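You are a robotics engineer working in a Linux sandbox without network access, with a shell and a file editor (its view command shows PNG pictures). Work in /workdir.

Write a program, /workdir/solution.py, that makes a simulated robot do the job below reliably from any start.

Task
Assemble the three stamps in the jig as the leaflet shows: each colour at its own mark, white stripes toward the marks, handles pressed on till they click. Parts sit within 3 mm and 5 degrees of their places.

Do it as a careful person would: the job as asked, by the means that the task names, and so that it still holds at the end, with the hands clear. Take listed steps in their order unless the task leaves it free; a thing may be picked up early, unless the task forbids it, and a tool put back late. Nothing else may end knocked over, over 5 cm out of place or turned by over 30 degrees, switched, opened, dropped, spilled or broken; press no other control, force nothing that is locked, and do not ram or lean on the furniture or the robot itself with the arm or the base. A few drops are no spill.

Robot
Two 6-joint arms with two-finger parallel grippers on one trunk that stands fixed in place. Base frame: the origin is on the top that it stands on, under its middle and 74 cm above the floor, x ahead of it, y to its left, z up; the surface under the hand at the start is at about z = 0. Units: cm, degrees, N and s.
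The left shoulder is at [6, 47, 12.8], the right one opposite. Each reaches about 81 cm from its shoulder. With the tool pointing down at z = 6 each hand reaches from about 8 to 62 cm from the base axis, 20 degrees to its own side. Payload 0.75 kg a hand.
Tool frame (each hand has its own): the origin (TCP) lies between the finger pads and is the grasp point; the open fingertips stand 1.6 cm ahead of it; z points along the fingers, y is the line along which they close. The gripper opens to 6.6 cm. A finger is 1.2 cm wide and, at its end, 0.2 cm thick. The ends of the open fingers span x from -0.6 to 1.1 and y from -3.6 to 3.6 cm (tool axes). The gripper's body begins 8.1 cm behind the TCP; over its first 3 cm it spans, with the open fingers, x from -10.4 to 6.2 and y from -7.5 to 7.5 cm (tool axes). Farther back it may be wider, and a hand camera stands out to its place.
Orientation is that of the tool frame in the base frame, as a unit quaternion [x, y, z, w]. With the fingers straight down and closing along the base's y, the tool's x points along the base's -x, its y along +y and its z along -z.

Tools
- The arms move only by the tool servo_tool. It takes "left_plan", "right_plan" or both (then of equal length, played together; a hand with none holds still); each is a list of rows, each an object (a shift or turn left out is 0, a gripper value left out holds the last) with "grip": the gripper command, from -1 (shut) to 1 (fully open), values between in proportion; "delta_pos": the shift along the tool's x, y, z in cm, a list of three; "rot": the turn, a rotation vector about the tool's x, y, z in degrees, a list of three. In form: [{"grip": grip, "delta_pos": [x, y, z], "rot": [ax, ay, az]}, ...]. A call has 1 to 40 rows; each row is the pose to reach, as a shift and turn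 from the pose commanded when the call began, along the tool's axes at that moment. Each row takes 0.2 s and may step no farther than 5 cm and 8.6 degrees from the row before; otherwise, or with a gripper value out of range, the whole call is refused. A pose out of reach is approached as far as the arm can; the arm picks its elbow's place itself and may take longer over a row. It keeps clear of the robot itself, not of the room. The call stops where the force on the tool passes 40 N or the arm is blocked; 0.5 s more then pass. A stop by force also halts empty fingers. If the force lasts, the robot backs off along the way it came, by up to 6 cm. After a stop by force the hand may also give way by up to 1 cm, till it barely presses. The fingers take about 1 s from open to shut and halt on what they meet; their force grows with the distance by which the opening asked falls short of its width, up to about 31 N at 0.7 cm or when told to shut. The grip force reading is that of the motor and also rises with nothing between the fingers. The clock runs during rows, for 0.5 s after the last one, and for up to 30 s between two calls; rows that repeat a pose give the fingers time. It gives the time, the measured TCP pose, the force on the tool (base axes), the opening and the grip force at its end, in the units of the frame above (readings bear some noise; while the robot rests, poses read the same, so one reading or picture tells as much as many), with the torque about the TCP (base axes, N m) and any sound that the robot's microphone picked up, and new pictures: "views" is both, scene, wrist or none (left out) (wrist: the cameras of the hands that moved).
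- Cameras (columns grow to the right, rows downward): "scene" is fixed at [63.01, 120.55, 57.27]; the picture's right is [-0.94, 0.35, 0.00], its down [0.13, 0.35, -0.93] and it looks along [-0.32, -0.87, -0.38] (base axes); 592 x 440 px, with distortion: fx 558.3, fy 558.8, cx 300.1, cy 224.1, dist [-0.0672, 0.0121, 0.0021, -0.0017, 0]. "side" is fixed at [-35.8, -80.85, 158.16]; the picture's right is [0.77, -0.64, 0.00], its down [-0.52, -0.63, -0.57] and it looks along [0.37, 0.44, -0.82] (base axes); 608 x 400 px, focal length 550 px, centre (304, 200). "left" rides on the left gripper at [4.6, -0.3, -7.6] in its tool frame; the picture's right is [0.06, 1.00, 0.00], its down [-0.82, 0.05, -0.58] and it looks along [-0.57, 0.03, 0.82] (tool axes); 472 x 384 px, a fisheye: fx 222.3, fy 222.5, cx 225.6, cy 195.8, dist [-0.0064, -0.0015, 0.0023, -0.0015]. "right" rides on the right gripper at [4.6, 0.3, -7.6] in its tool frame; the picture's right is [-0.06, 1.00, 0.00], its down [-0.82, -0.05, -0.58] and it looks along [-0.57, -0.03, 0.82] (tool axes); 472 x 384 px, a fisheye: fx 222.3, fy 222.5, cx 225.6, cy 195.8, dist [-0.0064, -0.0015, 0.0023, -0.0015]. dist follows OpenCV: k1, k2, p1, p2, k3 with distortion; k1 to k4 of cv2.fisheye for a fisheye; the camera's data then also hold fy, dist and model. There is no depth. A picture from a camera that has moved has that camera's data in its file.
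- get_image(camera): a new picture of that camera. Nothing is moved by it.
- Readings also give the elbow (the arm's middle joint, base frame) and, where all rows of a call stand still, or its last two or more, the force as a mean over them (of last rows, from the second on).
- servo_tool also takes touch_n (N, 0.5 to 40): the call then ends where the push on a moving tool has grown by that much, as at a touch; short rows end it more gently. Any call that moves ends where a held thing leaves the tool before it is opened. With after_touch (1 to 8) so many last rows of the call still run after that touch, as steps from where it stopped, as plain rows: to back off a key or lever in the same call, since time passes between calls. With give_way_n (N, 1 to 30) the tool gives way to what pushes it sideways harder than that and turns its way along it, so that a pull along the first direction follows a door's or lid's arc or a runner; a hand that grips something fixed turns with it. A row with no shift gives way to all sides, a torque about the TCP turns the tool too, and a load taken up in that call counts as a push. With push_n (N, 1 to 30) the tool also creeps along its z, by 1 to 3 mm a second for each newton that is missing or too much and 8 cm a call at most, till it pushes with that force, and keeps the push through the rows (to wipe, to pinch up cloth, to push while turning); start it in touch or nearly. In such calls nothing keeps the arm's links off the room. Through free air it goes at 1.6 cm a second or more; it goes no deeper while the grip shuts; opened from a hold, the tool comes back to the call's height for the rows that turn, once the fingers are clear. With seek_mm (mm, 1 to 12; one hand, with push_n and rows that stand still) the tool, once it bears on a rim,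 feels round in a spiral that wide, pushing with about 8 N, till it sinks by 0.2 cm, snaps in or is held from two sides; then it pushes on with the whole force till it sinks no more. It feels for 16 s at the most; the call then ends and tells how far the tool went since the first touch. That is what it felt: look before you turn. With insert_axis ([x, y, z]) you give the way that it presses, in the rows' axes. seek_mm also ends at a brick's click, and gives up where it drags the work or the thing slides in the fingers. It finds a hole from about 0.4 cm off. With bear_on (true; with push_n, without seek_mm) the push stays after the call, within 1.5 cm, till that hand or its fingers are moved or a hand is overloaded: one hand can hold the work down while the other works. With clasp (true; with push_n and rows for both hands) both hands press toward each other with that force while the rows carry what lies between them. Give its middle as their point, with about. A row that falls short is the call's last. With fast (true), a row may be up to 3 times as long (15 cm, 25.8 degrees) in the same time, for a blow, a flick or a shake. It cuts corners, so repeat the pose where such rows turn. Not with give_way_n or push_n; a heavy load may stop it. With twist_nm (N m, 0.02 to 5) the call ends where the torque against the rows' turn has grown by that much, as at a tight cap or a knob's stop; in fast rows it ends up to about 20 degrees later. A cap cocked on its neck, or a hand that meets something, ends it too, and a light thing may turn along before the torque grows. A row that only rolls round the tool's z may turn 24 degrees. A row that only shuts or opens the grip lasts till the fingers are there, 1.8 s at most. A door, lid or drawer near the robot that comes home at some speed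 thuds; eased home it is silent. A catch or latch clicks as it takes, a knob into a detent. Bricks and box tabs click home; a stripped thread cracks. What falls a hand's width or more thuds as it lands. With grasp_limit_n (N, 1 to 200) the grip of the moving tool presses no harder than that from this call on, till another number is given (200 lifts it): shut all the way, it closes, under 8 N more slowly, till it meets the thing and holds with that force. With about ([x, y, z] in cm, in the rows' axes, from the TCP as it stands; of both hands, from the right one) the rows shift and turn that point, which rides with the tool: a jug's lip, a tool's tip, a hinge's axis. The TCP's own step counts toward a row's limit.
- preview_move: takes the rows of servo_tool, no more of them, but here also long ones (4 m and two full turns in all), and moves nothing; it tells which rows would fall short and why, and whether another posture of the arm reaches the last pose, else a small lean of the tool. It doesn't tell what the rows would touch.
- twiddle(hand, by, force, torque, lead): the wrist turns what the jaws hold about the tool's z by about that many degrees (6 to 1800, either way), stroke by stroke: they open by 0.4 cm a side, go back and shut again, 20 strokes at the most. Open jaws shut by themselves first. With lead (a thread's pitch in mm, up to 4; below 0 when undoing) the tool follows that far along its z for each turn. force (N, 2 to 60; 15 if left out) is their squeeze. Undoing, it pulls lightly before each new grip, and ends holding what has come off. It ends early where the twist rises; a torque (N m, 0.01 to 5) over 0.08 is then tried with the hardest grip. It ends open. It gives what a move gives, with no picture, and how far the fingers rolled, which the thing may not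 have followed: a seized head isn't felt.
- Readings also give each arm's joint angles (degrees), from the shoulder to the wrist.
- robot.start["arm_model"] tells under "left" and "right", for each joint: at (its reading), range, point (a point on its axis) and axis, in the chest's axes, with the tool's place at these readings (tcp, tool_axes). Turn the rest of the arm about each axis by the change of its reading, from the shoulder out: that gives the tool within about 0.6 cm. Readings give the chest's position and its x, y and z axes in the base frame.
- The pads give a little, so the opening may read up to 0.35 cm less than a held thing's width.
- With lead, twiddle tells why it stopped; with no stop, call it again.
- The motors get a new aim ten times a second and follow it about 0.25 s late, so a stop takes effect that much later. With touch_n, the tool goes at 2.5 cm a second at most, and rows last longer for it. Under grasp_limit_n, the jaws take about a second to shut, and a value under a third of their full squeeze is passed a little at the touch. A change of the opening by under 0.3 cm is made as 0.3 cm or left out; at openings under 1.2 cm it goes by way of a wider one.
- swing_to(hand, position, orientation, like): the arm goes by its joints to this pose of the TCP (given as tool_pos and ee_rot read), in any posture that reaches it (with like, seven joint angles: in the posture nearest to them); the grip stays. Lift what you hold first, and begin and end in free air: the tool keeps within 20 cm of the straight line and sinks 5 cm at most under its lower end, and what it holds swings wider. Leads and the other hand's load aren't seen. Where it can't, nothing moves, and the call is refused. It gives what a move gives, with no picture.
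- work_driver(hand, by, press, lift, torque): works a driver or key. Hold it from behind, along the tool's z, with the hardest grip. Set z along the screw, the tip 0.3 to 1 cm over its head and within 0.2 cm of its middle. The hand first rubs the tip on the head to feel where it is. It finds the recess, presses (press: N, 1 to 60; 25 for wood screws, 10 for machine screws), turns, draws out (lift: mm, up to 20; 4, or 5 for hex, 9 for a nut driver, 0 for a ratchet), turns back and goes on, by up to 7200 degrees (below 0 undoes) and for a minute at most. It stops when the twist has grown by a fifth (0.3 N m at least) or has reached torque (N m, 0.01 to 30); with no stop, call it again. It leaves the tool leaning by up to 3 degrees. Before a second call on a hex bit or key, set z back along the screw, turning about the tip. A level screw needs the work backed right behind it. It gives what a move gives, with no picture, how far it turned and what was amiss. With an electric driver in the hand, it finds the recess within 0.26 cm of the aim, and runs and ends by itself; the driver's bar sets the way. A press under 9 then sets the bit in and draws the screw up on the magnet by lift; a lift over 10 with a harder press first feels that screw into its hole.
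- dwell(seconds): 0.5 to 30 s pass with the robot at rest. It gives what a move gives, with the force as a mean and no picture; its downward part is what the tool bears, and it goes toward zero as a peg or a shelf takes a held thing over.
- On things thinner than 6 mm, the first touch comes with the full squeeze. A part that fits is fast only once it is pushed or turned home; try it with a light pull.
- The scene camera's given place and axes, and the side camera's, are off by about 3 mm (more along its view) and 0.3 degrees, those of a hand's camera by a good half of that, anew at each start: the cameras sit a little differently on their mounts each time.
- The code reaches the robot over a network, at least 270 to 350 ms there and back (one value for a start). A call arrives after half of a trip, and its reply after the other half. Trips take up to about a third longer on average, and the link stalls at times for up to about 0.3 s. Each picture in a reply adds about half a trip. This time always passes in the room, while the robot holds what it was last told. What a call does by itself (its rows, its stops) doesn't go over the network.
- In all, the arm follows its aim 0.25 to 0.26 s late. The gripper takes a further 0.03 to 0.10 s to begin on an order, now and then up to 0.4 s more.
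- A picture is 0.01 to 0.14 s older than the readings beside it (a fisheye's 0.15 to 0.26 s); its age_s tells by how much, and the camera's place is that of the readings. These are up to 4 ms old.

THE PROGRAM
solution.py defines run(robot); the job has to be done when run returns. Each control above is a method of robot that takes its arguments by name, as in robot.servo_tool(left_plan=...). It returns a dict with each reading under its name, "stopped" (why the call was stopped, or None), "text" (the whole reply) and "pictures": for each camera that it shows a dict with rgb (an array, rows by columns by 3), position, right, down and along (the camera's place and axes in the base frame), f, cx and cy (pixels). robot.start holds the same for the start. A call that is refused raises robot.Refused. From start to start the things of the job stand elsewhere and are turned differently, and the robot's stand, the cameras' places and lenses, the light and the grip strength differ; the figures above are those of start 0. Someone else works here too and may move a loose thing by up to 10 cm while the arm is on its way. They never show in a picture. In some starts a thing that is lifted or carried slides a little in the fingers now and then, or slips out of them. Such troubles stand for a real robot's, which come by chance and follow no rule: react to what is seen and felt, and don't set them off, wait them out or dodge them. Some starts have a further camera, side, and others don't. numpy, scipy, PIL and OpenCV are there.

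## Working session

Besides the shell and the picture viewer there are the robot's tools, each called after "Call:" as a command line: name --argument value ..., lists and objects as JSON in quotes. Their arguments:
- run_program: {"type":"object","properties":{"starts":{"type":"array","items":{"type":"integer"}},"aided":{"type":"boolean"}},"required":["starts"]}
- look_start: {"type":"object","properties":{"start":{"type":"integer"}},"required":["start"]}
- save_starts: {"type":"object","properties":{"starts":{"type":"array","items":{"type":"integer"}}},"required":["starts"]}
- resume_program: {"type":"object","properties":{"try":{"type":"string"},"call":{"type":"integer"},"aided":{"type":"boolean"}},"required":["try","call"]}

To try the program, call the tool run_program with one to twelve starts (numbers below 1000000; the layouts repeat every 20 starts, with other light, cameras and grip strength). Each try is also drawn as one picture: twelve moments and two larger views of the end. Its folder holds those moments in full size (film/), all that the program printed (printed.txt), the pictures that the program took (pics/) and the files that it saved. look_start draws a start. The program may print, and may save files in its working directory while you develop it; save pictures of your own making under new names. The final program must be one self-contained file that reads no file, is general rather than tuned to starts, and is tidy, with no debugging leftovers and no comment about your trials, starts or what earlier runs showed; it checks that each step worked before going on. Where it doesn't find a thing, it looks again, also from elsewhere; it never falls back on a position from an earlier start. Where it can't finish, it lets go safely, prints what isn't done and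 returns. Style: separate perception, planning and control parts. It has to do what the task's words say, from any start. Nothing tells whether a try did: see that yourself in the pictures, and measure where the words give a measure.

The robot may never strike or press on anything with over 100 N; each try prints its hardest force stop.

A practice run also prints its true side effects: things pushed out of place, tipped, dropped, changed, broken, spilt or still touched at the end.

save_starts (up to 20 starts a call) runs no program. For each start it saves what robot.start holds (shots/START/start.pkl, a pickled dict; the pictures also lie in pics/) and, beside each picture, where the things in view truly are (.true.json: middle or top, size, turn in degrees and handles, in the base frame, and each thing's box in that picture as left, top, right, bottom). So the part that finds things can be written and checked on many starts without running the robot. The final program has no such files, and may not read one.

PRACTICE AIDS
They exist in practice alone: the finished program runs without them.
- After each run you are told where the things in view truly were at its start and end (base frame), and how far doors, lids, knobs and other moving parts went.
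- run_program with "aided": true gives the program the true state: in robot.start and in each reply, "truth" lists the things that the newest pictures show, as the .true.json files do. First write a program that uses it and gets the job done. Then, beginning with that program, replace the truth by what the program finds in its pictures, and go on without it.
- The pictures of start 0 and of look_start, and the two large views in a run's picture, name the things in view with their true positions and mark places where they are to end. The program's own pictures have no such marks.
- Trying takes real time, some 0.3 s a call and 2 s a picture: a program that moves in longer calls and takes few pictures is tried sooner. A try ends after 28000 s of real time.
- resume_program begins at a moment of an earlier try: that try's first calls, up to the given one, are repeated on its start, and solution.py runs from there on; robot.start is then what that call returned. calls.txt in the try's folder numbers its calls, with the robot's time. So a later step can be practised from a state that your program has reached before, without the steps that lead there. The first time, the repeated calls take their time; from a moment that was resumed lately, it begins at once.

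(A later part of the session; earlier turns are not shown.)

```bash
cd /workdir && ls && cat mk.sh && wc -l src/*.py tail.py && cat src/a_geom.py src/b_shapes.py
```

```text
__pycache__
an1.py
an2.py
an3.py
an4.py
an5.py
an6.py
cal_fing.py
cal_jig.py
cal_parts.py
cal_parts2.py
dev.py
dump.py
ed.py
exp1.py
exp2.py
fing.py
items.pkl
kin.py
kin0.py
lay.py
mk.sh
models.py
mont.py
pics
rot.py
runs
shots
show.py
solution.py
src
st.py
start0
t1.py
t_det.py
tail.py
tr.py
true0.pkl
true5.pkl
v
vis0.py
cd /workdir; cat src/*.py > solution.py; [ "$1" = final ] || cat tail.py >> solution.py; python -m py_compile solution.py
   80 src/a_geom.py
  153 src/b_shapes.py
  217 src/c_fit.py
  253 src/d_find.py
  108 src/e_plan.py
  243 src/f_arm.py
  403 src/g_job.py
   60 tail.py
 1517 total
import functools
import itertools
import re
from dataclasses import dataclass, field

import cv2
import numpy as np
from scipy import ndimage
from scipy.spatial.transform import Rotation

# ---------------------------------------------------------------- geometry
# Poses are 4 x 4 matrices, lengths are in cm.

DOWN = np.diag([-1.0, 1.0, -1.0])        # the hand straight down, its camera toward the robot


def pose(position=(0, 0, 0), rotation=None):
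    result = np.eye(4)
    result[:3, 3] = position
    if rotation is not None:
        result[:3, :3] = rotation
    return result


def turn(vector):
    """Rotation matrix of a rotation vector in degrees."""
    return cv2.Rodrigues(np.radians(np.asarray(vector, float)))[0]


def turn_vector(rotation):
    return Rotation.from_matrix(rotation[:3, :3]).as_rotvec(degrees=True)


def flat(x, y, z, yaw=0.0):
    return pose((x, y, z), turn((0, 0, yaw)))


def raised(T, height):
    return pose((0, 0, height)) @ T


def inverse(T):
    return pose(-T[:3, :3].T @ T[:3, 3], T[:3, :3].T)


def apply(T, points):
    return np.asarray(points, float) @ T[:3, :3].T + T[:3, 3]


def step(vector):
    """Pose of a shift (cm) and a rotation vector (degrees)."""
    return pose(vector[:3], turn(vector[3:6]))


def difference(start, end):
    """The step from one pose to another, in the axes of the first."""
    between = inverse(start) @ end
    return np.r_[between[:3, 3], turn_vector(between)]


def yaw_of(T):
    return np.degrees(np.arctan2(T[1, 0] - T[0, 1], T[0, 0] + T[1, 1]))


def tilt_of(T):
    return np.degrees(np.arccos(np.clip(T[2, 2], -1, 1)))


def wrap(angle):
    return (angle + 180) % 360 - 180


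def unit(vectors):
    vectors = np.asarray(vectors, float)
    return vectors / np.maximum(np.linalg.norm(vectors, axis=-1, keepdims=True), 1e-9)


def norm(vector):
    return float(np.linalg.norm(vector))


# ------------------------------------------------------- shapes of the things
# A thing's frame has its origin in the middle of its underside, z up, y along
# its length, and its stripe (the jig: its marks) toward -x.

NOTHING, GREY, SHADE, WHITE, DARK, HOLE, RED, GREEN, BLUE, FINGER = range(10)
COLOURS = {RED: "red", GREEN: "green", BLUE: "blue"}


class Shape:
    """Convex solids, each of one material, and the edges that may show in a picture."""

    def __init__(self):
        self.solids = []
        self.edges = []

    def add(self, lower, upper, material, rims=(True, True), uprights=True):
        """Adds the solid between two anticlockwise rings of corners."""
        lower, upper = np.asarray(lower, float), np.asarray(upper, float)
        sides = unit(np.cross(np.roll(lower, -1, 0) - lower, upper - lower))
        normals = np.vstack([sides, (0, 0, -1), (0, 0, 1)])
        corners = np.vstack([lower, upper])
        middle = corners.mean(0)
        radius = np.linalg.norm(corners - middle, axis=1).max()
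        self.solids.append((normals, (corners @ normals.T).max(0), material, middle, radius))
        for ring, shown in zip((lower, upper), rims):
            if shown:
                self.outline(ring)
        if uprights:
            self.edges += list(zip(lower, upper))

    def outline(self, ring):
        self.edges += list(zip(ring, np.roll(ring, -1, 0)))

    def box(self, width, length, bottom, top, material, at=(0, 0), radius=0.0, edges=True):
        self.add(ring(width, length, bottom, at, radius), ring(width, length, top, at, radius),
                 material, (edges, edges), edges)

    def patch(self, corners, material):
        """A flat print on an upward face."""
        self.add(corners, corners + (0, 0, 0.01), material, (False, True), False)

    def walls(self, width, length, thickness, bottom, top, material, at=(0, 0), edges=True):
        for side in (-1, 1):
            self.box(thickness, length, bottom, top, material, edges=False,
                     at=(at[0] + side * (width - thickness) / 2, at[1]))
            self.box(width, thickness, bottom, top, material, edges=False,
                     at=(at[0], at[1] + side * (length - thickness) / 2))
        for inset in (0, 2 * thickness) if edges else ():
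            lower, upper = (ring(width - inset, length - inset, z, at) for z in (bottom, top))
            self.outline(lower)
            self.outline(upper)
            self.edges += list(zip(lower, upper))


def ring(width, length, z, at=(0, 0), radius=0.0):
    """Corners of a rectangle, rounded if it has a radius."""
    corners = []
    for quarter, (sx, sy) in enumerate(((1, 1), (-1, 1), (-1, -1), (1, -1))):
        for angle in np.radians(90 * quarter + np.linspace(0, 90, 4 if radius > 0.3 else 2 if radius else 1)):
            corners.append((at[0] + sx * (width / 2 - radius) + radius * np.cos(angle),
                            at[1] + sy * (length / 2 - radius) + radius * np.sin(angle), z))
    return np.array(corners)


def circle(diameter, z, at, corners=10):
    angles = np.arange(corners) * 2 * np.pi / corners
    return np.c_[at[0] + diameter / 2 * np.cos(angles), at[1] + diameter / 2 * np.sin(angles),
                 np.full(corners, z)]


@dataclass(frozen=True)
class Kind:
    name: str
    width: float
    length: float
    height: float            # of its body
    top: float               # of its highest point
    striped: bool
    tips: float              # how far above its underside the fingertips grip it
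    entry: float             # height of its underside where it first meets its seat ...
    seat: float              # ... and where it rests, both above the table


COVER = Kind("dust cover", 3.4, 5.6, 1.5, 1.5, False, 0.65, 1.9, 1.42)
DIE = Kind("die holder", 2.66, 4.87, 2.55, 4.11, True, 1.5, 2.85, 1.62)
HOUSING = Kind("housing", 3.39, 5.6, 1.81, 1.81, False, 0.65, 4.17, 2.92)
HANDLE = Kind("handle", 3.19, 5.6, 2.19, 2.19, True, 0.8, 5.73, 4.73)
LAYERS = (COVER, DIE, HOUSING, HANDLE)

JIG_WIDTH, JIG_LENGTH, PLATE_TOP = 8.62, 25.4, 1.42
POCKET_X, MARK_X, PITCH = 0.82, -2.98, 8.2
MARK_WIDTH, MARK_LENGTH = 1.4, 5.2
POST_Y = 1.11


@functools.cache
def part_shape(kind, colour):
    shape = Shape()
    if kind is COVER:
        shape.walls(kind.width, kind.length, 0.28, 0, kind.height, SHADE)
        shape.walls(kind.width, kind.length, 0.28, kind.height, kind.height + 0.005, WHITE, edges=False)
        shape.box(kind.width - 0.1, kind.length - 0.1, 0, 0.2, SHADE, edges=False)
    elif kind is DIE:
        shape.box(kind.width, kind.length, 0, kind.height, colour)
        shape.box(0.51, 4.07, 1.89, 2.62, WHITE, at=(-1.15, 0))
        for at in ((0, -POST_Y), (0, POST_Y)):
            shape.add(circle(0.7, kind.height, at), circle(0.7, 3.8, at), GREY)
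            shape.add(circle(0.7, 3.8, at), circle(0.54, kind.top, at), GREY, (False, True))
    elif kind is HOUSING:
        shape.box(kind.width, kind.length, 0, kind.height, DARK)
        for at in ((0, -POST_Y), (0, POST_Y)):
            shape.patch(circle(0.83, kind.height, at, 12), HOLE)
    else:
        shape.box(kind.width, kind.length, 0, kind.height, colour, radius=0.68)
        shape.box(0.57, 4.07, 1.83, 2.2, WHITE, at=(-1.373, 0))
        shape.patch(ring(1.85, 4.27, kind.height, (0.25, 0)), WHITE)
    return shape


@functools.cache
def jig_shape(colours):
    """The jig, with the colours of its marks in the order of rising y."""
    shape = Shape()
    shape.box(JIG_WIDTH, JIG_LENGTH, 0, PLATE_TOP, GREY)
    for y, colour in zip((-PITCH, 0, PITCH), colours):
        shape.walls(4.3, 6.5, 0.355, PLATE_TOP, COVER.entry, DARK, (POCKET_X, y))
        shape.patch(ring(MARK_WIDTH, MARK_LENGTH, PLATE_TOP, (MARK_X, y)), colour)
    return shape


FINGERTIPS, FINGER_X = 1.66, 0.37        # the middle of the fingers' ends, along the tool's z and x


def finger_section(z):
    """Where a finger begins and ends along the tool's x, and how thick it is."""
    return np.array([-0.12, 0.86, 0.2]) + (FINGERTIPS - z) * np.array([-0.17, 0.195, 0.45])


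def finger_shape(gap):
    """The two fingers in the tool's frame; its edges are the outline that the hand's camera sees of their ends."""
    shape = Shape()
    for side in (-1, 1):
        rings = [ring(last - first, thickness, z, ((first + last) / 2, side * (gap + thickness) / 2))
                 for z, (first, last, thickness) in ((FINGERTIPS, finger_section(FINGERTIPS)), (-1, finger_section(-1)),
                                                     (-2.7, finger_section(-2.7)), (-2.7, (-1.5, 2.0, 6.5)),
                                                     (-7, (-3.2, 3.2, 6.5)))]
        shape.add(rings[2], rings[0], FINGER, (False, False), False)
        shape.add(rings[4], rings[3], FINGER, (False, False), False)
        inner_far, inner_near, outer_near = (2, 3, 0) if side > 0 else (1, 0, 3)
        shape.edges += [(rings[0][inner_far], rings[1][inner_far]), (rings[0][inner_far], rings[0][inner_near]),
                        (rings[0][outer_near], rings[1][outer_near])]
    return shape
```

```bash
cd /workdir && cat src/c_fit.py src/d_find.py
```

```text
# ---------------------------------------------------------------- perception


def camera_pose(picture):
    axes = np.array([picture["right"], picture["down"], picture["along"]]).T
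    return pose(picture["position"], Rotation.from_matrix(axes).as_matrix())


class View:
    """A picture from a hand's fisheye camera."""

    IMAGE_CIRCLE = 238.0

    def __init__(self, picture, tool, mount, gap):
        self.image = picture["rgb"].astype(np.float32)
        self.focal = np.array([picture["f"], picture.get("fy", picture["f"])])
        self.centre = np.array([picture["cx"], picture["cy"]])
        self.distortion = np.r_[1.0, picture["dist"]][::-1]
        self.tool, self.pose, self.gap = tool, tool @ mount, gap
        self.fingers = (finger_shape(gap), inverse(mount))

    def project(self, points):
        """Pixels of points in the camera's frame."""
        aside = np.maximum(np.hypot(points[..., 0], points[..., 1]), 1e-9)
        angle = np.arctan2(aside, points[..., 2])
        radius = angle * np.polyval(self.distortion, angle ** 2)
        return points[..., :2] * (radius / aside)[..., None] * self.focal + self.centre

    def rays(self, pixels):
        offset = (pixels - self.centre) / self.focal
        angle = radius = np.maximum(np.linalg.norm(offset, axis=-1), 1e-9)
        for _ in range(4):
            angle = radius / np.polyval(self.distortion, np.minimum(angle, 1.4) ** 2)
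        return np.concatenate([offset * (np.sin(angle) / radius)[..., None], np.cos(angle)[..., None]], -1)

    def contains(self, pixels, margin=0.0):
        size = np.array(self.image.shape[1::-1]) - 1
        return (np.all((pixels >= margin) & (pixels <= size - margin), axis=-1)
                & (np.linalg.norm(pixels - self.centre, axis=-1) < self.IMAGE_CIRCLE - margin))

    def shows(self, points):
        """Whether points of the base frame are in the picture, and not behind the fingers."""
        placed = apply(inverse(self.pose), points)
        hidden = cast(unit(placed).reshape(-1, 3), [self.fingers])[1].reshape(placed.shape[:-1]) == FINGER
        return self.contains(self.project(placed), 2) & ~hidden & (unit(placed)[..., 1] < 0.45)

    def slant(self, point):
        """Angle between the line of sight to a point and the vertical."""
        return np.degrees(np.arccos(unit(self.pose[:3, 3] - point)[2]))

    def colours(self, pixels):
        table = pixels.astype(np.float32).reshape(len(pixels), -1, 2)
        return cv2.remap(self.image, table, None, cv2.INTER_LINEAR).reshape(*pixels.shape[:-1], 3)


def likeness(colours, material):
    """How much colours look like a material; a clear edge makes a step of about 0.5."""
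    r, g, b = colours[..., 0], colours[..., 1], colours[..., 2]
    peak = np.maximum(np.maximum(r, g), b) + 20
    if material == RED:
        return np.clip(np.minimum(r - g, r - 2 * g + b) / peak, 0, 1)
    if material == GREEN:
        return np.clip(np.minimum(g - r, 4 * (g - b)) / peak, 0, 1)
    if material == BLUE:
        return np.clip(np.minimum(b - r, 2 * (b - g)) / peak, 0, 1)
    if material in (WHITE, SHADE):
        white = np.minimum(np.minimum(r, g), b)
        return white / 170 + 0.25 * (white / 255) ** 10
    brightness = np.log((r + g + b) / 3 + 25)
    return -0.7 * brightness if material in (DARK, HOLE, FINGER) else brightness


def cast(rays, scene):
    """Distance, material, normal and owner of what each ray meets first.

    The scene is a list of shapes with their poses in the camera's frame."""
    distance = np.full(len(rays), np.inf)
    material = np.full(len(rays), NOTHING)
    normal = np.zeros((len(rays), 3))
    owner = np.full(len(rays), -1)
    for index, (shape, T) in enumerate(scene):
        eye, local = inverse(T)[:3, 3], rays @ T[:3, :3]
        for normals, offsets, stuff, middle, radius in shape.solids:
            away = middle - eye
            near = np.nonzero(away @ away - (local @ away) ** 2 < radius ** 2)[0]
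            if not len(near):
                continue
            slope = local[near] @ normals.T
            slope[np.abs(slope) < 1e-9] = 1e-9
            reach = (offsets - normals @ eye) / slope
            entries = np.where(slope < 0, reach, -np.inf)
            entry = entries.max(1)
            hit = (entry < np.where(slope > 0, reach, np.inf).min(1)) & (entry > 0) & (entry < distance[near])
            near = near[hit]
            distance[near], material[near], owner[near] = entry[hit], stuff, index
            normal[near] = normals[entries[hit].argmax(1)] @ T[:3, :3].T
    return distance, material, normal, owner


@dataclass
class Probes:
    """Points on the visible edges of a shape, and how each edge should look."""
    points: np.ndarray       # in the shape's frame
    pixels: np.ndarray
    across: np.ndarray       # unit vector in the picture, away from the telling material
    telling: np.ndarray      # the material that marks the edge (GREY: the brighter side)
    weight: np.ndarray
    span: np.ndarray         # length of edge that the point stands for, in pixels
    source: np.ndarray


def probe_edges(view, shape, T, others, reach, spacing):
    """Leaves out what is hidden, and where an edge of another thing lies within reach (pixels)."""
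    starts, ends = np.array(shape.edges).transpose(1, 0, 2)
    lengths = np.linalg.norm(view.project(apply(T, ends)) - view.project(apply(T, starts)), axis=1)
    counts = np.where(lengths < 2, 0, np.clip(np.round(lengths / spacing), 1, 40)).astype(int)
    edge = np.repeat(np.arange(len(counts)), counts)
    share = (np.arange(len(edge)) - np.repeat(np.cumsum(counts) - counts, counts) + 0.5) / counts[edge]
    points = starts[edge] + share[:, None] * (ends - starts)[edge]
    placed = apply(T, points)
    pixels = view.project(placed)
    along = unit(view.project(apply(T, points + 0.01 * unit(ends - starts)[edge])) - pixels)
    across = along[:, ::-1] * (1, -1)
    beside = pixels + np.array([-2.0, -0.1, 0.1, 2.0, -reach - 2, reach + 2])[:, None, None] * across
    hits = cast(view.rays(beside).reshape(-1, 3), [(shape, T)] + others)
    distance, material, normal, owner = (h.reshape(6, len(points), *h.shape[1:]) for h in hits)
    alone = ((owner[4:] == 0) | (owner[[0, 3]] == 0) | (material[4:] == material[[0, 3]])).all(0)
    depth = np.linalg.norm(placed, axis=1)
    touching = (np.abs(distance[1:3] - depth) < 0.12) & (owner[1:3] == 0)
    stuff = np.where(material == SHADE, WHITE, material)
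    shown = (touching.any(0) & (distance[1:3] > depth - 0.12).all(0) & alone
             & ((material[:4] != FINGER) | (owner[:4] == 0)).all(0)
             & (stuff[0] == stuff[1]) & (stuff[2] == stuff[3]) & view.contains(pixels, 5))
    fold = material[1] == material[2]
    upward = normal @ T[:3, 2]
    with np.errstate(invalid="ignore"):
        lighter = upward[1] - upward[2] + 0.4 * np.clip(np.nan_to_num(distance[2] - distance[1]), -1, 1)
    wide = (np.abs(upward[0] - upward[1]) < 0.3) & (np.abs(upward[2] - upward[3]) < 0.3)
    shown &= ~fold | ((np.abs(lighter) > 0.3) & wide)
    first = np.where(fold, lighter > 0, material[1] > material[2])
    telling = np.where(fold, GREY, np.maximum(material[1], material[2]))
    span = lengths[edge] / counts[edge]
    weight = np.where(telling <= SHADE, 0.3, np.where(stuff[1] == stuff[2], 0.5, 1.0)) * np.minimum(span / spacing, 1)
    across = across * np.where(first, 1, -1)[:, None]
    return Probes(*(a[shown] for a in (points, pixels, across, telling, weight, span, np.c_[edge, share])))


def find_edges(view, probes, reach):
    """Offset of the real edge from each probe, in pixels, and how clear it is (0 to 1)."""
    offsets = np.arange(-reach - 3, reach + 3.01, 0.5)
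    along = probes.across[:, ::-1] * (1, -1) * probes.span[:, None]
    pixels = (probes.pixels[:, None, None] + offsets[:, None, None] * probes.across[:, None, None]
              + np.linspace(-0.4, 0.4, 5)[:, None] * along[:, None, None])
    profiles = view.colours(pixels).mean(2)
    alike = np.zeros(profiles.shape[:2])
    for material in np.unique(probes.telling):
        rows = probes.telling == material
        alike[rows] = likeness(profiles[rows], material)
    drop = alike[:, 3:-9] - alike[:, 9:-3]
    shaded = probes.telling == SHADE
    drop[shaded] = np.linalg.norm(profiles[shaded, 3:-9] - profiles[shaded, 9:-3], axis=2) / 300
    middle = offsets[6:-6]
    drop *= view.contains(probes.pixels[:, None] + middle[:, None] * probes.across[:, None], 2)
    best = (np.minimum(drop, 0.3 + 0.2 * drop) * np.exp(-0.4 * (middle / reach) ** 2)).argmax(1)
    rows = np.arange(len(best))[:, None]
    clear = np.clip((drop[rows[:, 0], best] - 0.03) / 0.12, 0, 1)
    found = middle[best]
    for _ in range(3):
        index = np.clip(np.round((found - offsets[0]) * 2).astype(int), 5, len(offsets) - 6)
        window = index[:, None] + np.arange(-5, 6)
        local = profiles[rows, window]
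        change = local[:, 1:3].mean(1) - local[:, -3:-1].mean(1)
        slope = np.einsum("nkc,nc->nk", local[:, :-1] - local[:, 1:], change)
        slope = np.maximum(slope - 0.3 * slope[:, 2:-2].max(1, keepdims=True), 0) + 1e-9
        places = offsets[window[:, :-1]] + 0.25
        slope *= np.exp(-0.5 * ((places - found[:, None]) / 1.5) ** 2)
        found = (slope * places).sum(1) / slope.sum(1)
    return found, clear


@dataclass
class Fit:
    pose: np.ndarray         # in the camera's frame
    support: float = 0.0     # share of the expected edges that lie where the pose puts them
    amount: float = 0.0      # weighted number of such edge points
    spread: np.ndarray = field(default_factory=lambda: np.full(6, np.inf))


def fit_pose(view, shape, T, others=(), reaches=(8, 5, 3, 2), prior=None, spacing=7.0):
    """Moves a shape till its edges lie on those of the picture.

    prior is a pose with its standard deviations along the shape's own axes."""
    expected, sigma = prior or (T, (3, 3, 3, 15, 15, 30))
    stiffness = 1 / np.asarray(sigma, float) ** 2
    fit = Fit(T)
    for reach in reaches:
        probes = probe_edges(view, shape, T, list(others), reach, spacing)
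        if len(probes.points) < 8:
            return Fit(T)
        found, clear = find_edges(view, probes, reach)
        targets = probes.pixels + found[:, None] * probes.across
        arms = np.radians(np.cross(np.eye(3)[:, None], probes.points))
        motions = np.concatenate([np.broadcast_to(np.eye(3)[:, None], arms.shape), arms])
        for scale in np.geomspace(reach, max(0.6, reach / 4), 4):
            pixels = view.project(apply(T, probes.points))
            misses = ((targets - pixels) * probes.across).sum(1)
            shifted = view.project(apply(T, probes.points + 1e-3 * motions))
            jacobian = ((shifted - pixels) * probes.across).sum(2).T / 1e-3
            weights = probes.weight * clear / (1 + (misses / scale) ** 2) ** 2 / max(0.8, reach / 3) ** 2
            normal = jacobian.T @ (weights[:, None] * jacobian) + np.diag(stiffness)
            move = np.linalg.solve(normal, jacobian.T @ (weights * misses) + stiffness * difference(T, expected))
            T = T @ step(move)
        agree = probes.weight * clear * np.exp(-0.5 * ((misses - jacobian @ move) / 0.9) ** 2)
        fit = Fit(T, agree.sum() / probes.weight.sum(), agree.sum(), np.sqrt(np.diag(np.linalg.inv(normal))))
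    return fit



@dataclass(eq=False)
class Part:
    kind: Kind
    colour: int              # WHITE and DARK for covers and housings
    pose: np.ndarray         # in the base frame
    support: float = 0.0

    @property
    def shape(self):
        return part_shape(self.kind, self.colour)

    @property
    def name(self):
        return f"{COLOURS[self.colour]} {self.kind.name}" if self.kind.striped else self.kind.name

    @property
    def middle(self):
        return apply(self.pose, (0, 0, self.kind.height / 2))


@dataclass
class Jig:
    colours: tuple
    pose: np.ndarray

    @property
    def shape(self):
        return jig_shape(self.colours)


def fit_thing(view, thing, start=None, others=(), reaches=(8, 5, 3, 2), sigma=(3, 3, 1, 8, 8, 30)):
    """fit_pose for a part or the jig, with all poses in the base frame."""
    to_camera = inverse(view.pose)
    T = to_camera @ (thing.pose if start is None else start)
    scene = [view.fingers] + [(other.shape, to_camera @ other.pose) for other in others]
    fit = fit_pose(view, thing.shape, T, scene, reaches, (T, sigma))
    fit.pose = view.pose @ fit.pose
    return fit


def find_mount(view):
    """The camera's exact pose on the hand, from the outline of the fingers; None if that does not show."""
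    shape, T = view.fingers
    fit = fit_pose(view, shape, T, (), (12, 8, 5, 3, 2), (T, (0.3, 0.3, 0.3, 0.1, 0.1, 0.2)), 4.0)
    return inverse(fit.pose) if fit.support > 0.6 else None


class PlanView:
    """A picture laid flat on a level plane, to search it for rectangles."""

    SCALE = 4                # pixels per cm
    SLANT = 0.95             # tangent of the flattest line of sight

    def __init__(self, view, height):
        half = int(self.SCALE * self.SLANT * (view.pose[2, 3] - height))
        self.size = 2 * half + 1
        self.origin = view.pose[:2, 3] - half / self.SCALE
        grid = np.stack(np.meshgrid(*[np.arange(self.size)] * 2), -1)
        points = np.dstack([self.origin + grid / self.SCALE, np.full(grid.shape[:2], height)])
        pixels = view.project(apply(inverse(view.pose), points))
        self.image = view.colours(pixels)
        self.valid = view.shows(points) & (np.linalg.norm(grid - half, axis=2) < half)

    def map_of(self, material):
        alike = likeness(self.image, material).astype(np.float32)
        alike[~self.valid] = np.median(alike[self.valid])
        return alike

    def peaks(self, values, score, least, count):
        """x, y and yaw of the best places for a pattern; score rates it where it runs along the columns."""
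        middle, size = ((self.size - 1) / 2,) * 2, (self.size, self.size)
        yaws, scores = range(0, 180, 10), []
        for yaw in yaws:
            turning = cv2.getRotationMatrix2D(middle, yaw, 1)
            turned = cv2.warpAffine(values, turning, size, borderMode=cv2.BORDER_REPLICATE)
            scores.append(cv2.warpAffine(score(turned), turning, size, flags=cv2.INTER_LINEAR | cv2.WARP_INVERSE_MAP))
        best = ndimage.gaussian_filter(np.max(scores, axis=0), 0.5) * self.valid
        found = np.argwhere((best > least) & (best == ndimage.maximum_filter(best, 4 * self.SCALE + 1)))
        return [(*(self.origin + np.array([column, row]) / self.SCALE),
                 yaws[np.argmax([layer[row, column] for layer in scores])])
                for row, column in sorted(found, key=lambda place: -best[tuple(place)])[:count]]

    def rectangles(self, material, width, length, count):
        """Rectangles that look more like the material than what lies round them."""
        alike = self.map_of(material)
        if material in COLOURS:
            disc = cv2.getStructuringElement(cv2.MORPH_ELLIPSE, (3 * self.SCALE + 1,) * 2)
            alike = cv2.morphologyEx(np.minimum(alike, 0.3), cv2.MORPH_CLOSE, disc)
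        across, along = (int(self.SCALE * side / 2) for side in (width, length))

        def contrast(values):
            beside, beyond = cv2.blur(values, (3, 2 * along + 1)), cv2.blur(values, (2 * across + 1, 3))
            around = np.sort([np.roll(beside, side * (across + 3), 1) for side in (-1, 1)]
                             + [np.roll(beyond, side * (along + 3), 0) for side in (-1, 1)], axis=0)
            return cv2.blur(values, (2 * across + 1, 2 * along + 1)) - (around[2] + around[3]) / 2

        return self.peaks(alike, contrast, 0.04, count)

    def hole_pairs(self, count):
        dark = ndimage.gaussian_filter(self.map_of(HOLE), 0.5)
        spots = cv2.dilate(cv2.morphologyEx(dark, cv2.MORPH_TOPHAT, np.ones((7, 7))), np.ones((2, 2)))
        apart = round(POST_Y * self.SCALE)
        return self.peaks(spots, lambda values: np.minimum(np.roll(values, apart, 0), np.roll(values, -apart, 0))
                          - values, 0.12, count)


def find_jig(view):
    """The jig, known by three marks of different colours in a row; None if it does not show."""
    plan = PlanView(view, PLATE_TOP)
    marks = {colour: [np.array(found[:2]) for found in plan.rectangles(colour, MARK_WIDTH, MARK_LENGTH, 3)]
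             for colour in COLOURS}
    best, most = None, 0
    for colours in itertools.permutations(COLOURS):
        for first, middle, last in itertools.product(*(marks[colour] for colour in colours)):
            if abs(norm(last - first) - 2 * PITCH) < 2.5 and norm((first + last) / 2 - middle) < 1.2:
                yaw = np.degrees(np.arctan2(*(last - first)[::-1])) - 90
                jig = Jig(colours, flat(*(first + middle + last) / 3, 0, yaw) @ flat(-MARK_X, 0, 0))
                fit = fit_thing(view, jig, reaches=(12, 8, 5, 3, 2), sigma=(3, 3, 2, 4, 4, 10))
                if fit.support > 0.5 and fit.amount > most:
                    best, most = Jig(colours, fit.pose), fit.amount
    return best


def surface(view, part, others):
    """Colours of the pixels where a part should show, and its materials there."""
    to_camera = inverse(view.pose)
    corners = view.project(apply(to_camera @ part.pose, np.reshape(part.shape.edges, (-1, 3))))
    pixels = np.stack(np.meshgrid(*np.linspace(corners.min(0), corners.max(0), 36).T), -1).reshape(-1, 2)
    scene = [(thing.shape, to_camera @ thing.pose) for thing in (part, *others)] + [view.fingers]
    _, material, _, owner = cast(view.rays(pixels), scene)
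    own = (owner == 0) & view.contains(pixels, 2)
    return view.colours(pixels)[own], material[own]


def resemblance(view, part, others=(), holes=False):
    """Share of a part's pixels that have the colour that they should have; halved if holes are wanted and missing."""
    colours, material = surface(view, part, others)
    if len(material) < 100:
        return 0.0
    if part.colour in COLOURS:
        alike, painted = likeness(colours, part.colour), material == part.colour
        return np.mean((alike > np.clip(0.4 * np.percentile(alike, 75), 0.05, 0.15)) == painted)
    light = colours.mean(1)
    plain = np.ptp(colours, axis=1) < 0.3 * light + 15
    if part.colour == WHITE:
        return np.mean(plain & (light > 70))
    open_holes = (material == HOLE).any() and np.median(light[material == HOLE]) < 0.75 * np.median(light)
    return np.mean(plain & (light < 180)) * (0.5 if holes and not open_holes else 1.0)


def identify(view, kinds, colour, x, y, yaw, others):
    """The part that best explains a rectangle of some colour in the plan view."""
    eye = view.pose[:3, 3]
    reach = np.clip(130 / (eye[2] - 2), 4, 10)
    trials = []
    for kind in kinds:
        for turned, rolled in itertools.product((0, 180) if kind.striped else (0,), (0, -14, 14)):
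            start = flat(x, y, 0.3 + kind.height / 2, yaw + turned) @ step((0, 0, 0, 0, rolled, 0))
            part = Part(kind, colour, start @ flat(0, 0, -kind.height / 2))
            fit = fit_thing(view, part, None, others, (reach, 0.6 * reach, 0.35 * reach), (2, 2, 0.6, 6, 6, 20))
            part.pose = fit.pose
            part.support = fit.support * resemblance(view, part, others, holes=True)
            trials.append(part)
    part = max(trials, key=lambda trial: trial.support)
    fit = fit_thing(view, part, None, others, (3, 2))
    part.pose = fit.pose
    part.support = fit.support * resemblance(view, part, others, holes=True) * (fit.amount > 10)
    return part


def find_parts(view, known=()):
    """The loose parts that lie under the camera, apart from the known things."""
    plan = PlanView(view, 1.8)
    searches = [((DIE, HANDLE), colour, plan.rectangles(colour, 3.3, 5.5, 3)) for colour in COLOURS]
    searches.append(((HOUSING,), DARK, plan.hole_pairs(5) + plan.rectangles(DARK, 3.4, 5.6, 4)))
    searches.append(((COVER,), WHITE, plan.rectangles(WHITE, 3.4, 5.6, 6)))
    parts = []
    for kinds, colour, places in searches:
        for x, y, yaw in places:
            if not any(covers(thing, (x, y)) for thing in [*known, *parts]):
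                part = identify(view, kinds, colour, x, y, yaw, [*known, *parts])
                if part.support > 0.4:
                    parts.append(part)
    return parts


def covers(thing, place):
    """Whether a place lies within the outline of a part or of the jig."""
    size = (JIG_WIDTH, JIG_LENGTH) if isinstance(thing, Jig) else (thing.kind.width + 1, thing.kind.length + 1)
    return bool(np.all(np.abs(apply(inverse(thing.pose), (*place, 1.5))[:2]) < np.array(size) / 2))


def levelled(part):
    """A part's pose, set level if it leans less than the fit can tell."""
    if tilt_of(part.pose) > 4.5:
        return part.pose
    return flat(*part.middle, yaw_of(part.pose)) @ flat(0, 0, -part.kind.height / 2)


def refit(view, part, others, starts, sigma):
    """Renews a part's pose from the best of some starts near it."""
    reach = np.clip(90 / norm(part.middle - view.pose[:3, 3]), 4, 8)
    centred = part.pose @ flat(0, 0, part.kind.height / 2)
    trials = []
    for start in starts:
        start = centred @ step(start) @ flat(0, 0, -part.kind.height / 2)
        fit = fit_thing(view, part, start, others, (reach, 0.6 * reach, 3, 2), sigma)
        trials.append((fit.support * resemblance(view, Part(part.kind, part.colour, fit.pose), others), fit.pose))
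    part.support, part.pose = max(trials, key=lambda trial: trial[0])


def track(view, part, others):
    """Follows a resting part into a new view."""
    shifts = [(0, 0), (0.4, 0), (-0.4, 0), (0, 0.4), (0, -0.4)]
    refit(view, part, others, [(x, y, 0, 0, 0, 0) for x, y in shifts], (0.6, 0.6, 0.4, 3, 3, 5))


def track_held(view, part, others):
    """Follows a part in the fingers. It can slide only along them and tip about the line between them."""
    crosswise = abs(view.tool[:3, 1] @ part.pose[:3, 0]) > 0.7
    axes = [1, 0, 2, 4, 3, 5] if crosswise else slice(None)
    steady = Part(part.kind, part.colour, part.pose)
    steady.pose = (fit := fit_thing(view, steady, None, others, (3, 2, 2),
                                    np.array([0.08, 0.03, 0.08, 0.3, 1.0, 0.3])[axes])).pose
    steady.support = fit.support * resemblance(view, steady, others)
    starts = np.array([(0, 0, 0, 0, 0, 0), (0.35, 0, 0, 0, 0, 0), (-0.35, 0, 0, 0, 0, 0), (0, 0, -0.45, 0, 0, 0),
                       (0, 0, 0.45, 0, 0, 0), (0, 0, 0, 0, 10, 0), (0, 0, 0, 0, -10, 0)])
    refit(view, part, others, starts[:, axes], np.array([0.5, 0.05, 0.5, 0.5, 8, 0.5])[axes])
    if part.support < steady.support + 0.1:
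        part.pose, part.support = steady.pose, steady.support


def fit_jig(view, jig, start, stacked, others):
    """Fits the jig; stacked are the parts in it, with poses in its frame."""
    fit = Fit(start)
    for reaches in ((12, 8, 5), (3, 2)):
        hiding = [Part(part.kind, part.colour, fit.pose @ part.pose) for part in stacked]
        fit = fit_thing(view, jig, fit.pose, hiding + list(others), reaches, (2, 2, 1, 3, 3, 5))
    return fit


def refit_stack(view, jig, stack, others):
    """Renews the places of the parts in one pocket, which have some play there."""
    placed = [Part(part.kind, part.colour, jig.pose @ part.pose) for part in stack]
    for index in range(len(stack) - 1, 0 if len(stack) > 1 else -1, -1):
        hiding = [jig, *others, *placed[:index], *placed[index + 1:]]
        fit = fit_thing(view, placed[index], None, hiding, (4, 3, 2), (0.1, 0.1, 0.02, 0.2, 0.2, 1.5))
        change = difference(placed[index].pose, fit.pose)
        note("stack", stack[index].name, change, fit.support)
        if fit.support > 0.35:
            stack[index].pose = stack[index].pose @ flat(*change[:2], 0, change[5])
```

```bash
cd /workdir && cat src/e_plan.py src/f_arm.py
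```

```text
# ------------------------------------------------------------------ planning

OPENING = 6.6
HAND_RADIUS = 13.0               # of the gripper's body round the tool's axis
ROOM_BEHIND_JIG = 22.0           # the hand's body keeps within this where it can: the leaflet stands beyond
LONGEST_REACH = 55.5             # from the shoulder, for exact work with the hand upright
BODY = np.array([(x, y, -8.1) for x in np.linspace(-10.4, 6.2, 7) for y in np.linspace(-7.5, 7.5, 6)])


@dataclass
class Grasp:
    arm: object
    part: Part
    quarter: int             # the hand's turn on the part; at 0 the fingers take its ends, the camera sees its stripe
    along: float             # offset of the fingers along the part
    direct: bool = False     # whether the part can go straight to its seat
    cost: float = 0.0

    @property
    def width(self):
        return self.part.kind.width if self.quarter % 2 else self.part.kind.length

    @property
    def gap(self):
        return min(OPENING, self.width + 1.5)

    @property
    def on_part(self):
        """The tool's pose in the part's frame."""
        return flat(0, self.along, self.part.kind.tips + FINGERTIPS, 90 * self.quarter) @ pose((FINGER_X, 0, 0), DOWN)

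    @property
    def pose(self):
        return self.part.pose @ self.on_part

    @property
    def lookout(self):
        """The upright pose from which the camera sees the part and what lies round it."""
        yaw = yaw_of(self.part.pose) + 90 * self.quarter
        return flat(*self.part.middle[:2], 11.5, yaw) @ pose((1.5, 0, 0), DOWN)


def finger_points(gap):
    """Points on the open fingers, in the tool's frame."""
    points = []
    for z in np.linspace(FINGERTIPS, -2.7, 9):
        first, last, thickness = finger_section(z)
        points += [(x, side * (gap / 2 + out), z)
                   for x in np.linspace(first - 0.1, last + 0.1, 3) for side in (-1, 1) for out in (0, thickness + 0.05)]
    return np.array(points)


def clearance(points, things):
    """Least distance of points from parts and from the jig; below 0 where they are inside."""
    least = np.inf
    for thing in things:
        local = apply(inverse(thing.pose), points)
        if isinstance(thing, Jig):
            boxes = [(JIG_WIDTH, JIG_LENGTH, PLATE_TOP)]
        else:
            boxes = [(thing.kind.width, thing.kind.length, thing.kind.height), (0.7, 2 * POST_Y + 0.7, thing.kind.top)]
        for width, length, top in boxes:
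            beyond = np.c_[np.abs(local[:, :2]) - (width / 2, length / 2), local[:, 2] - top]
            least = min(least, (np.linalg.norm(np.maximum(beyond, 0), axis=1) + np.minimum(beyond.max(1), 0)).min())
    return least


def serves(arm, arms, seat):
    """Whether an arm may work at a seat: it reaches it with ease, or no other is nearer."""
    return arm.chain.radius(seat) <= max(LONGEST_REACH, min(other.chain.radius(seat) for other in arms))


def plan_grasps(part, seat, arms, jig, obstacles):
    """The ways to take a part that the arms can reach, the best first."""
    near = [thing for thing in obstacles if thing is not part and norm(thing.pose[:2, 3] - part.pose[:2, 3]) < 22]
    grasps = []
    for arm, (quarter, along) in itertools.product(arms, ((0, 0), (2, 0), *itertools.product((1, 3), (0, -1.2, 1.2)))):
        grasp = Grasp(arm, part, quarter, along)
        if (arm.chain.radius(grasp.lookout) > LONGEST_REACH + 1.5
                or any(arm.chain.solve(T, spare=7) is None for T in (raised(grasp.pose, 3), grasp.lookout))):
            continue
        grasp.direct = serves(arm, arms, seat) and (quarter == 0 or (quarter == 2 and not part.kind.striped))
        body = apply(grasp.pose, BODY)
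        room = clearance(np.vstack([apply(grasp.pose, finger_points(grasp.gap)), body]), near)
        grasp.cost = (3 * (not grasp.direct) + 0.3 * (quarter % 2) + 0.5 * abs(along)
                      + 10 * max(0, 0.5 - room) + 0.5 * max(0, 1.5 - room)
                      + 3 * max(0, body[:, 0].max() - jig.pose[0, 3] - ROOM_BEHIND_JIG)
                      + 2 * max(0, 10 - np.linalg.norm(body[:, :2] - arm.chain.shoulder[:2], axis=1).min())
                      + 0.01 * arm.chain.radius(grasp.pose))
        grasps.append(grasp)
    return sorted(grasps, key=lambda grasp: grasp.cost)


def plan_stopover(arm, arms, in_hand, obstacles):
    """A free place that both arms reach, where a part can be put down to be taken anew; its pose there."""
    outline = np.array([(x, y, 0.5) for x in np.linspace(-2.5, 2.5, 4) for y in np.linspace(-4.5, 4.5, 6)])
    options = []
    for x, y, yaw in itertools.product(range(15, 27, 2), range(-6, 7, 2), (0, -30, 30)):
        place = flat(x, y, 0, yaw)
        if max(other.chain.radius(place) for other in arms) < LONGEST_REACH - 2:
            room = min(clearance(apply(place, outline), obstacles), 4.5)
            options.append((0.1 * abs(y) + 0.03 * abs(x - 21) + 0.01 * abs(yaw) - room, len(options), place))
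    for _, _, place in sorted(options):
        if arm.chain.solve(place @ inverse(in_hand), spare=10) is not None:
            return place
    return None


# ------------------------------------------------------------------- control

BASE, SHOULDER, ELBOW, FOREARM, WRIST, ROLL = range(6)


class Chain:
    """Kinematics of one arm."""

    JOINTS = [0, 1, 3, 4, 5, 6]          # of the seven that are read, these move

    def __init__(self, model, chest):
        self.axes = unit(np.array(model["axis"])[self.JOINTS]) @ chest[:3, :3].T
        self.points = apply(chest, np.array(model["point"])[self.JOINTS])
        self.rest = np.array(model["at"])[self.JOINTS]
        self.limits = np.array(model["range"])[self.JOINTS].T
        self.tool = chest @ pose(model["tcp"], Rotation.from_matrix(np.transpose(model["tool_axes"])).as_matrix())
        self.shoulder = self.points[SHOULDER]
        self.roll_sense = -np.sign(self.axes[ROLL] @ self.tool[:3, 2])

    def forward(self, joints):
        """The tool's pose, and its shift and turn in the base's axes for a degree of each joint."""
        T, axes, points = np.eye(4), [], []
        for axis, point, angle in zip(self.axes, self.points, joints - self.rest):
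            axes.append(T[:3, :3] @ axis)
            points.append(apply(T, point))
            rotation = turn(axis * angle)
            T = T @ pose(point - rotation @ point, rotation)
        T = T @ self.tool
        return T, np.vstack([np.radians(np.cross(axes, T[:3, 3] - points)).T, np.transpose(axes)])

    def solve(self, goal, seed=None, spare=0.0):
        """Joint angles for a pose of the tool; None where it is out of reach, with so many degrees to spare."""
        joints = np.array(self.guess(goal) if seed is None else seed, float)
        for _ in range(25):
            T, jacobian = self.forward(joints)
            error = np.r_[goal[:3, 3] - T[:3, 3], turn_vector(goal[:3, :3] @ T[:3, :3].T)]
            if np.abs(error).max() < 1e-3:
                joints[ROLL] = wrap(joints[ROLL])
                return joints if np.all(np.abs(joints - self.limits.mean(0)) < np.ptp(self.limits, axis=0) / 2 - spare) else None
            change = np.linalg.solve(jacobian.T @ jacobian + 1e-6 * np.eye(6), jacobian.T @ error)
            joints += change * min(1, 25 / np.abs(change).max())
        return None

    def guess(self, goal):
        joints = self.rest.copy()
        swing = wrap(self.bearing(goal) - self.bearing(self.tool))
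        joints[BASE] += swing * self.axes[BASE, 2]
        joints[ROLL] += wrap(yaw_of(goal[:3, :3] @ self.tool[:3, :3].T) - swing) * self.roll_sense
        return joints

    def bearing(self, T):
        return np.degrees(np.arctan2(*(T[:2, 3] - self.shoulder[:2])[::-1]))

    def radius(self, T):
        return norm(T[:2, 3] - self.shoulder[:2])


class Trouble(Exception):
    """A step did not go as planned."""


def line(start, end, stride):
    """Poses along the straight way between two poses, with a gentle start and end."""
    change = difference(start, end)
    count = int(np.ceil(1.25 * max(norm(change[:3]) / stride, norm(change[3:]) / 8, 0.1)))
    shares = np.arange(1, count + 1) / count
    return [start @ step(change * share) for share in shares - 0.2 * np.sin(2 * np.pi * shares) / (2 * np.pi)]


class Arm:
    """One arm. Its joints stick, so exact moves all end with the same stroke, whose lag is learnt."""

    STROKE = np.array([0.8, 0, 0, 1.3, 0, 1.2])      # degrees, for the joints that a descent leaves still
    RISE = 2.5
    STIFFNESS = 900.0                                # of the big joints, in N cm a degree

    def __init__(self, robot, hand):
        self.robot, self.hand, self.reply = robot, hand, robot.start
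        chest = pose(self.reply["chest position"], np.transpose(self.reply["chest axes"]))
        self.chain = Chain(self.reply["arm_model"][hand], chest)
        self.side = np.sign(self.chain.shoulder[1])
        self.home = pose((30, 30 * self.side, 21), DOWN)
        self.command = self.reading
        self.mount = inverse(self.reading) @ camera_pose(self.reply["pictures"][hand])
        self.lead = np.zeros(6)      # how far the joints' aims lie beyond them after a stroke
        self.strokes = 0             # since the last travel
        self.lean = np.zeros(3)      # how the hand truly leans against its readings, in the axes of the base joint
        self.load = None             # the width of what the fingers hold
        self.parked = False
        self.sounds = []

    # -- readings

    def read(self, name):
        return self.reply[f"{self.hand}_{name}"]

    @property
    def reading(self):
        return pose(self.read("tool_pos"), Rotation.from_quat(self.read("ee_rot")).as_matrix())

    @property
    def pose(self):
        return self.leaned(self.reading, 1)

    def leaned(self, T, sense):
        """Turns a read pose into a true one (sense 1), or the other way (-1)."""
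        return pose(T[:3, 3], turn(sense * turn((0, 0, self.chain.bearing(T))) @ self.lean) @ T[:3, :3])

    def look(self):
        self.send([self.command], views="wrist")
        return self.view()

    def view(self):
        return View(self.reply["pictures"][self.hand], self.pose, self.mount, self.read("finger_gap"))

    def calibrate(self):
        """Learns from the last picture how the camera sits on the hand; whether that worked."""
        mount = find_mount(self.view())
        self.mount = self.mount if mount is None else mount
        return mount is not None

    def level_by(self, view, level):
        """Learns the hand's lean from the pose of something level; corrects the view and that pose."""
        rotation = np.degrees(np.cross(level[:3, 2], (0, 0, 1)))
        self.lean += turn((0, 0, -self.chain.bearing(view.tool))) @ rotation
        correction = pose(view.tool[:3, 3], turn(rotation)) @ pose(-view.tool[:3, 3])
        view.pose, view.tool = correction @ view.pose, correction @ view.tool
        return correction @ level

    def heard(self, *sounds):
        return any(sound in heard for heard in self.sounds for sound in sounds)

    def check_load(self):
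        if self.load and self.read("finger_gap") < self.load - 0.8:
            self.load = None
            raise Trouble("the part left the fingers")

    # -- moves

    def joints_for(self, T):
        joints = self.chain.solve(T)
        if joints is None:
            raise Trouble(f"the {self.hand} arm can't reach {np.round(T[:3, 3], 1)}")
        return joints

    def send(self, poses, gap=None, views="none"):
        """Commands a run of poses, one for each row."""
        self.parked = False
        for first in range(0, len(poses), 20):
            rows = []
            for T in poses[first:first + 20]:
                change = difference(self.command, T).tolist()
                rows.append({"delta_pos": change[:3], "rot": change[3:]})
                if gap is not None:
                    rows[-1]["grip"] = float(np.clip(2 * gap / OPENING - 1, -1, 1))
            self.reply = self.robot.servo_tool(**{f"{self.hand}_plan": rows}, views=views)
            self.sounds += re.findall(r"heard: (.*)", self.reply["text"])
            short = norm(self.reading[:3, 3] - T[:3, 3]) > 4.5 or "out of reach" in self.reply["text"]
            self.command = self.reading if self.reply["stopped"] or short else T
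            self.check_load()
            if self.reply["stopped"] or short:
                raise Trouble(self.reply["stopped"] or "the arm fell short")

    def shift(self, vector, stride=2.0):
        """Moves straight on from the commanded pose, along the base's axes."""
        self.send(line(self.command, pose(vector) @ self.command, stride))

    def travel(self, goal, height, limit=np.inf):
        """Goes up to a height, across, and down to a pose. It rolls the hand where that has room."""
        goal = self.leaned(goal, -1)
        start, end = (raised(T, max(0, height - T[2, 3])) for T in (self.command, goal))
        roll = (self.joints_for(end) - self.joints_for(start))[ROLL] * self.chain.roll_sense
        middle = (start[:3, 3] + end[:3, 3]) / 2
        if abs(roll) > 25:
            middle[0] = min(middle[0], limit - HAND_RADIUS)
        aside = middle[:2] - self.chain.shoulder[:2]
        middle[:2] += unit(aside) * max(0, 2 * HAND_RADIUS - norm(aside))
        swing = self.chain.bearing(pose(middle)) - self.chain.bearing(start)
        turning = [pose(middle, turn((0, 0, swing + angle)) @ start[:3, :3])
                   for angle in np.linspace(0, roll, int(abs(roll) / 8) + 2)]
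        if abs(roll) <= 25:
            turning = turning[len(turning) // 2:][:1]
        stride, self.strokes = 3.0 if self.load else 4.0, 0
        self.send(line(self.command, start, stride) + line(start, turning[0], stride) + turning[1:]
                  + line(turning[-1], end, stride) + line(end, goal, stride))

    def stroke(self, goal):
        """Comes down to a pose from a little above it."""
        goal = self.leaned(goal, -1)
        aim = self.joints_for(goal) + self.lead
        back = self.joints_for(raised(goal, self.RISE)) + self.lead - self.STROKE
        way = [self.chain.forward(joints)[0] for joints in np.linspace(back, aim, 9)]
        self.send(line(self.command, way[0], 2.0) + way + way[-1:])
        self.strokes += 1
        if self.reading[2, 3] < goal[2, 3] + 0.5 or self.strokes == 1:
            lag = np.clip(wrap(aim - self.joints_for(self.reading)), -1.5, 1.5)
            self.lead += (lag - self.lead) * max(0.25, 1 / (self.strokes + 0.5))

    def settle(self, goal, tolerance, strokes=3):
        for _ in range(strokes):
            self.stroke(goal)
            miss = difference(self.pose, goal)
            if norm(miss[:2]) < tolerance and abs(miss[2]) < 0.15 + tolerance and norm(miss[3:]) < 12 * tolerance:
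                break

    def touch_down(self, free, most):
        """Lowers the hand by a free way, and on in small steps till it stops following."""
        top, asked = self.pose[2, 3], 0
        for depth in (free, *np.arange(free + 0.25, most, 0.25)):
            self.shift((0, 0, asked - depth), 0.5)
            asked = depth
            if asked - (top - self.pose[2, 3]) > 0.45:
                break

    def move_joints(self, change, rows):
        aim = self.joints_for(self.command)
        poses = [self.chain.forward(aim + change * share)[0] for share in np.arange(1, rows + 1) / rows]
        self.send(poses + poses[-1:])

    def bear_down(self, force):
        """Adds to the hand's push straight down; a negative force eases it."""
        levers = np.degrees(self.chain.forward(self.joints_for(self.reading))[1][2])
        levers[[BASE, FOREARM, WRIST, ROLL]] = 0
        self.move_joints(-force * levers / self.STIFFNESS, int(abs(force) / 5) + 1)

    def set_gap(self, gap):
        self.load = None
        self.send([self.command] * 4, gap)

    def grip(self, width):
        self.send([self.command] * 7, 0.0)
        if abs(self.read("finger_gap") - width + 0.1) > 0.5:
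            raise Trouble(f"the fingers shut to {self.read('finger_gap')} cm on a part of {width} cm")
        self.load = width

    def swing_to(self, T):
        """Goes to a pose in free air by an absolute order, after which the commanded pose is known."""
        self.reply = self.robot.swing_to(hand=self.hand, position=T[:3, 3].tolist(),
                                         orientation=Rotation.from_matrix(T[:3, :3]).as_quat().tolist(),
                                         like=np.insert(self.joints_for(T), 2, 0).tolist())
        self.command = self.reading if self.reply["stopped"] else T
```

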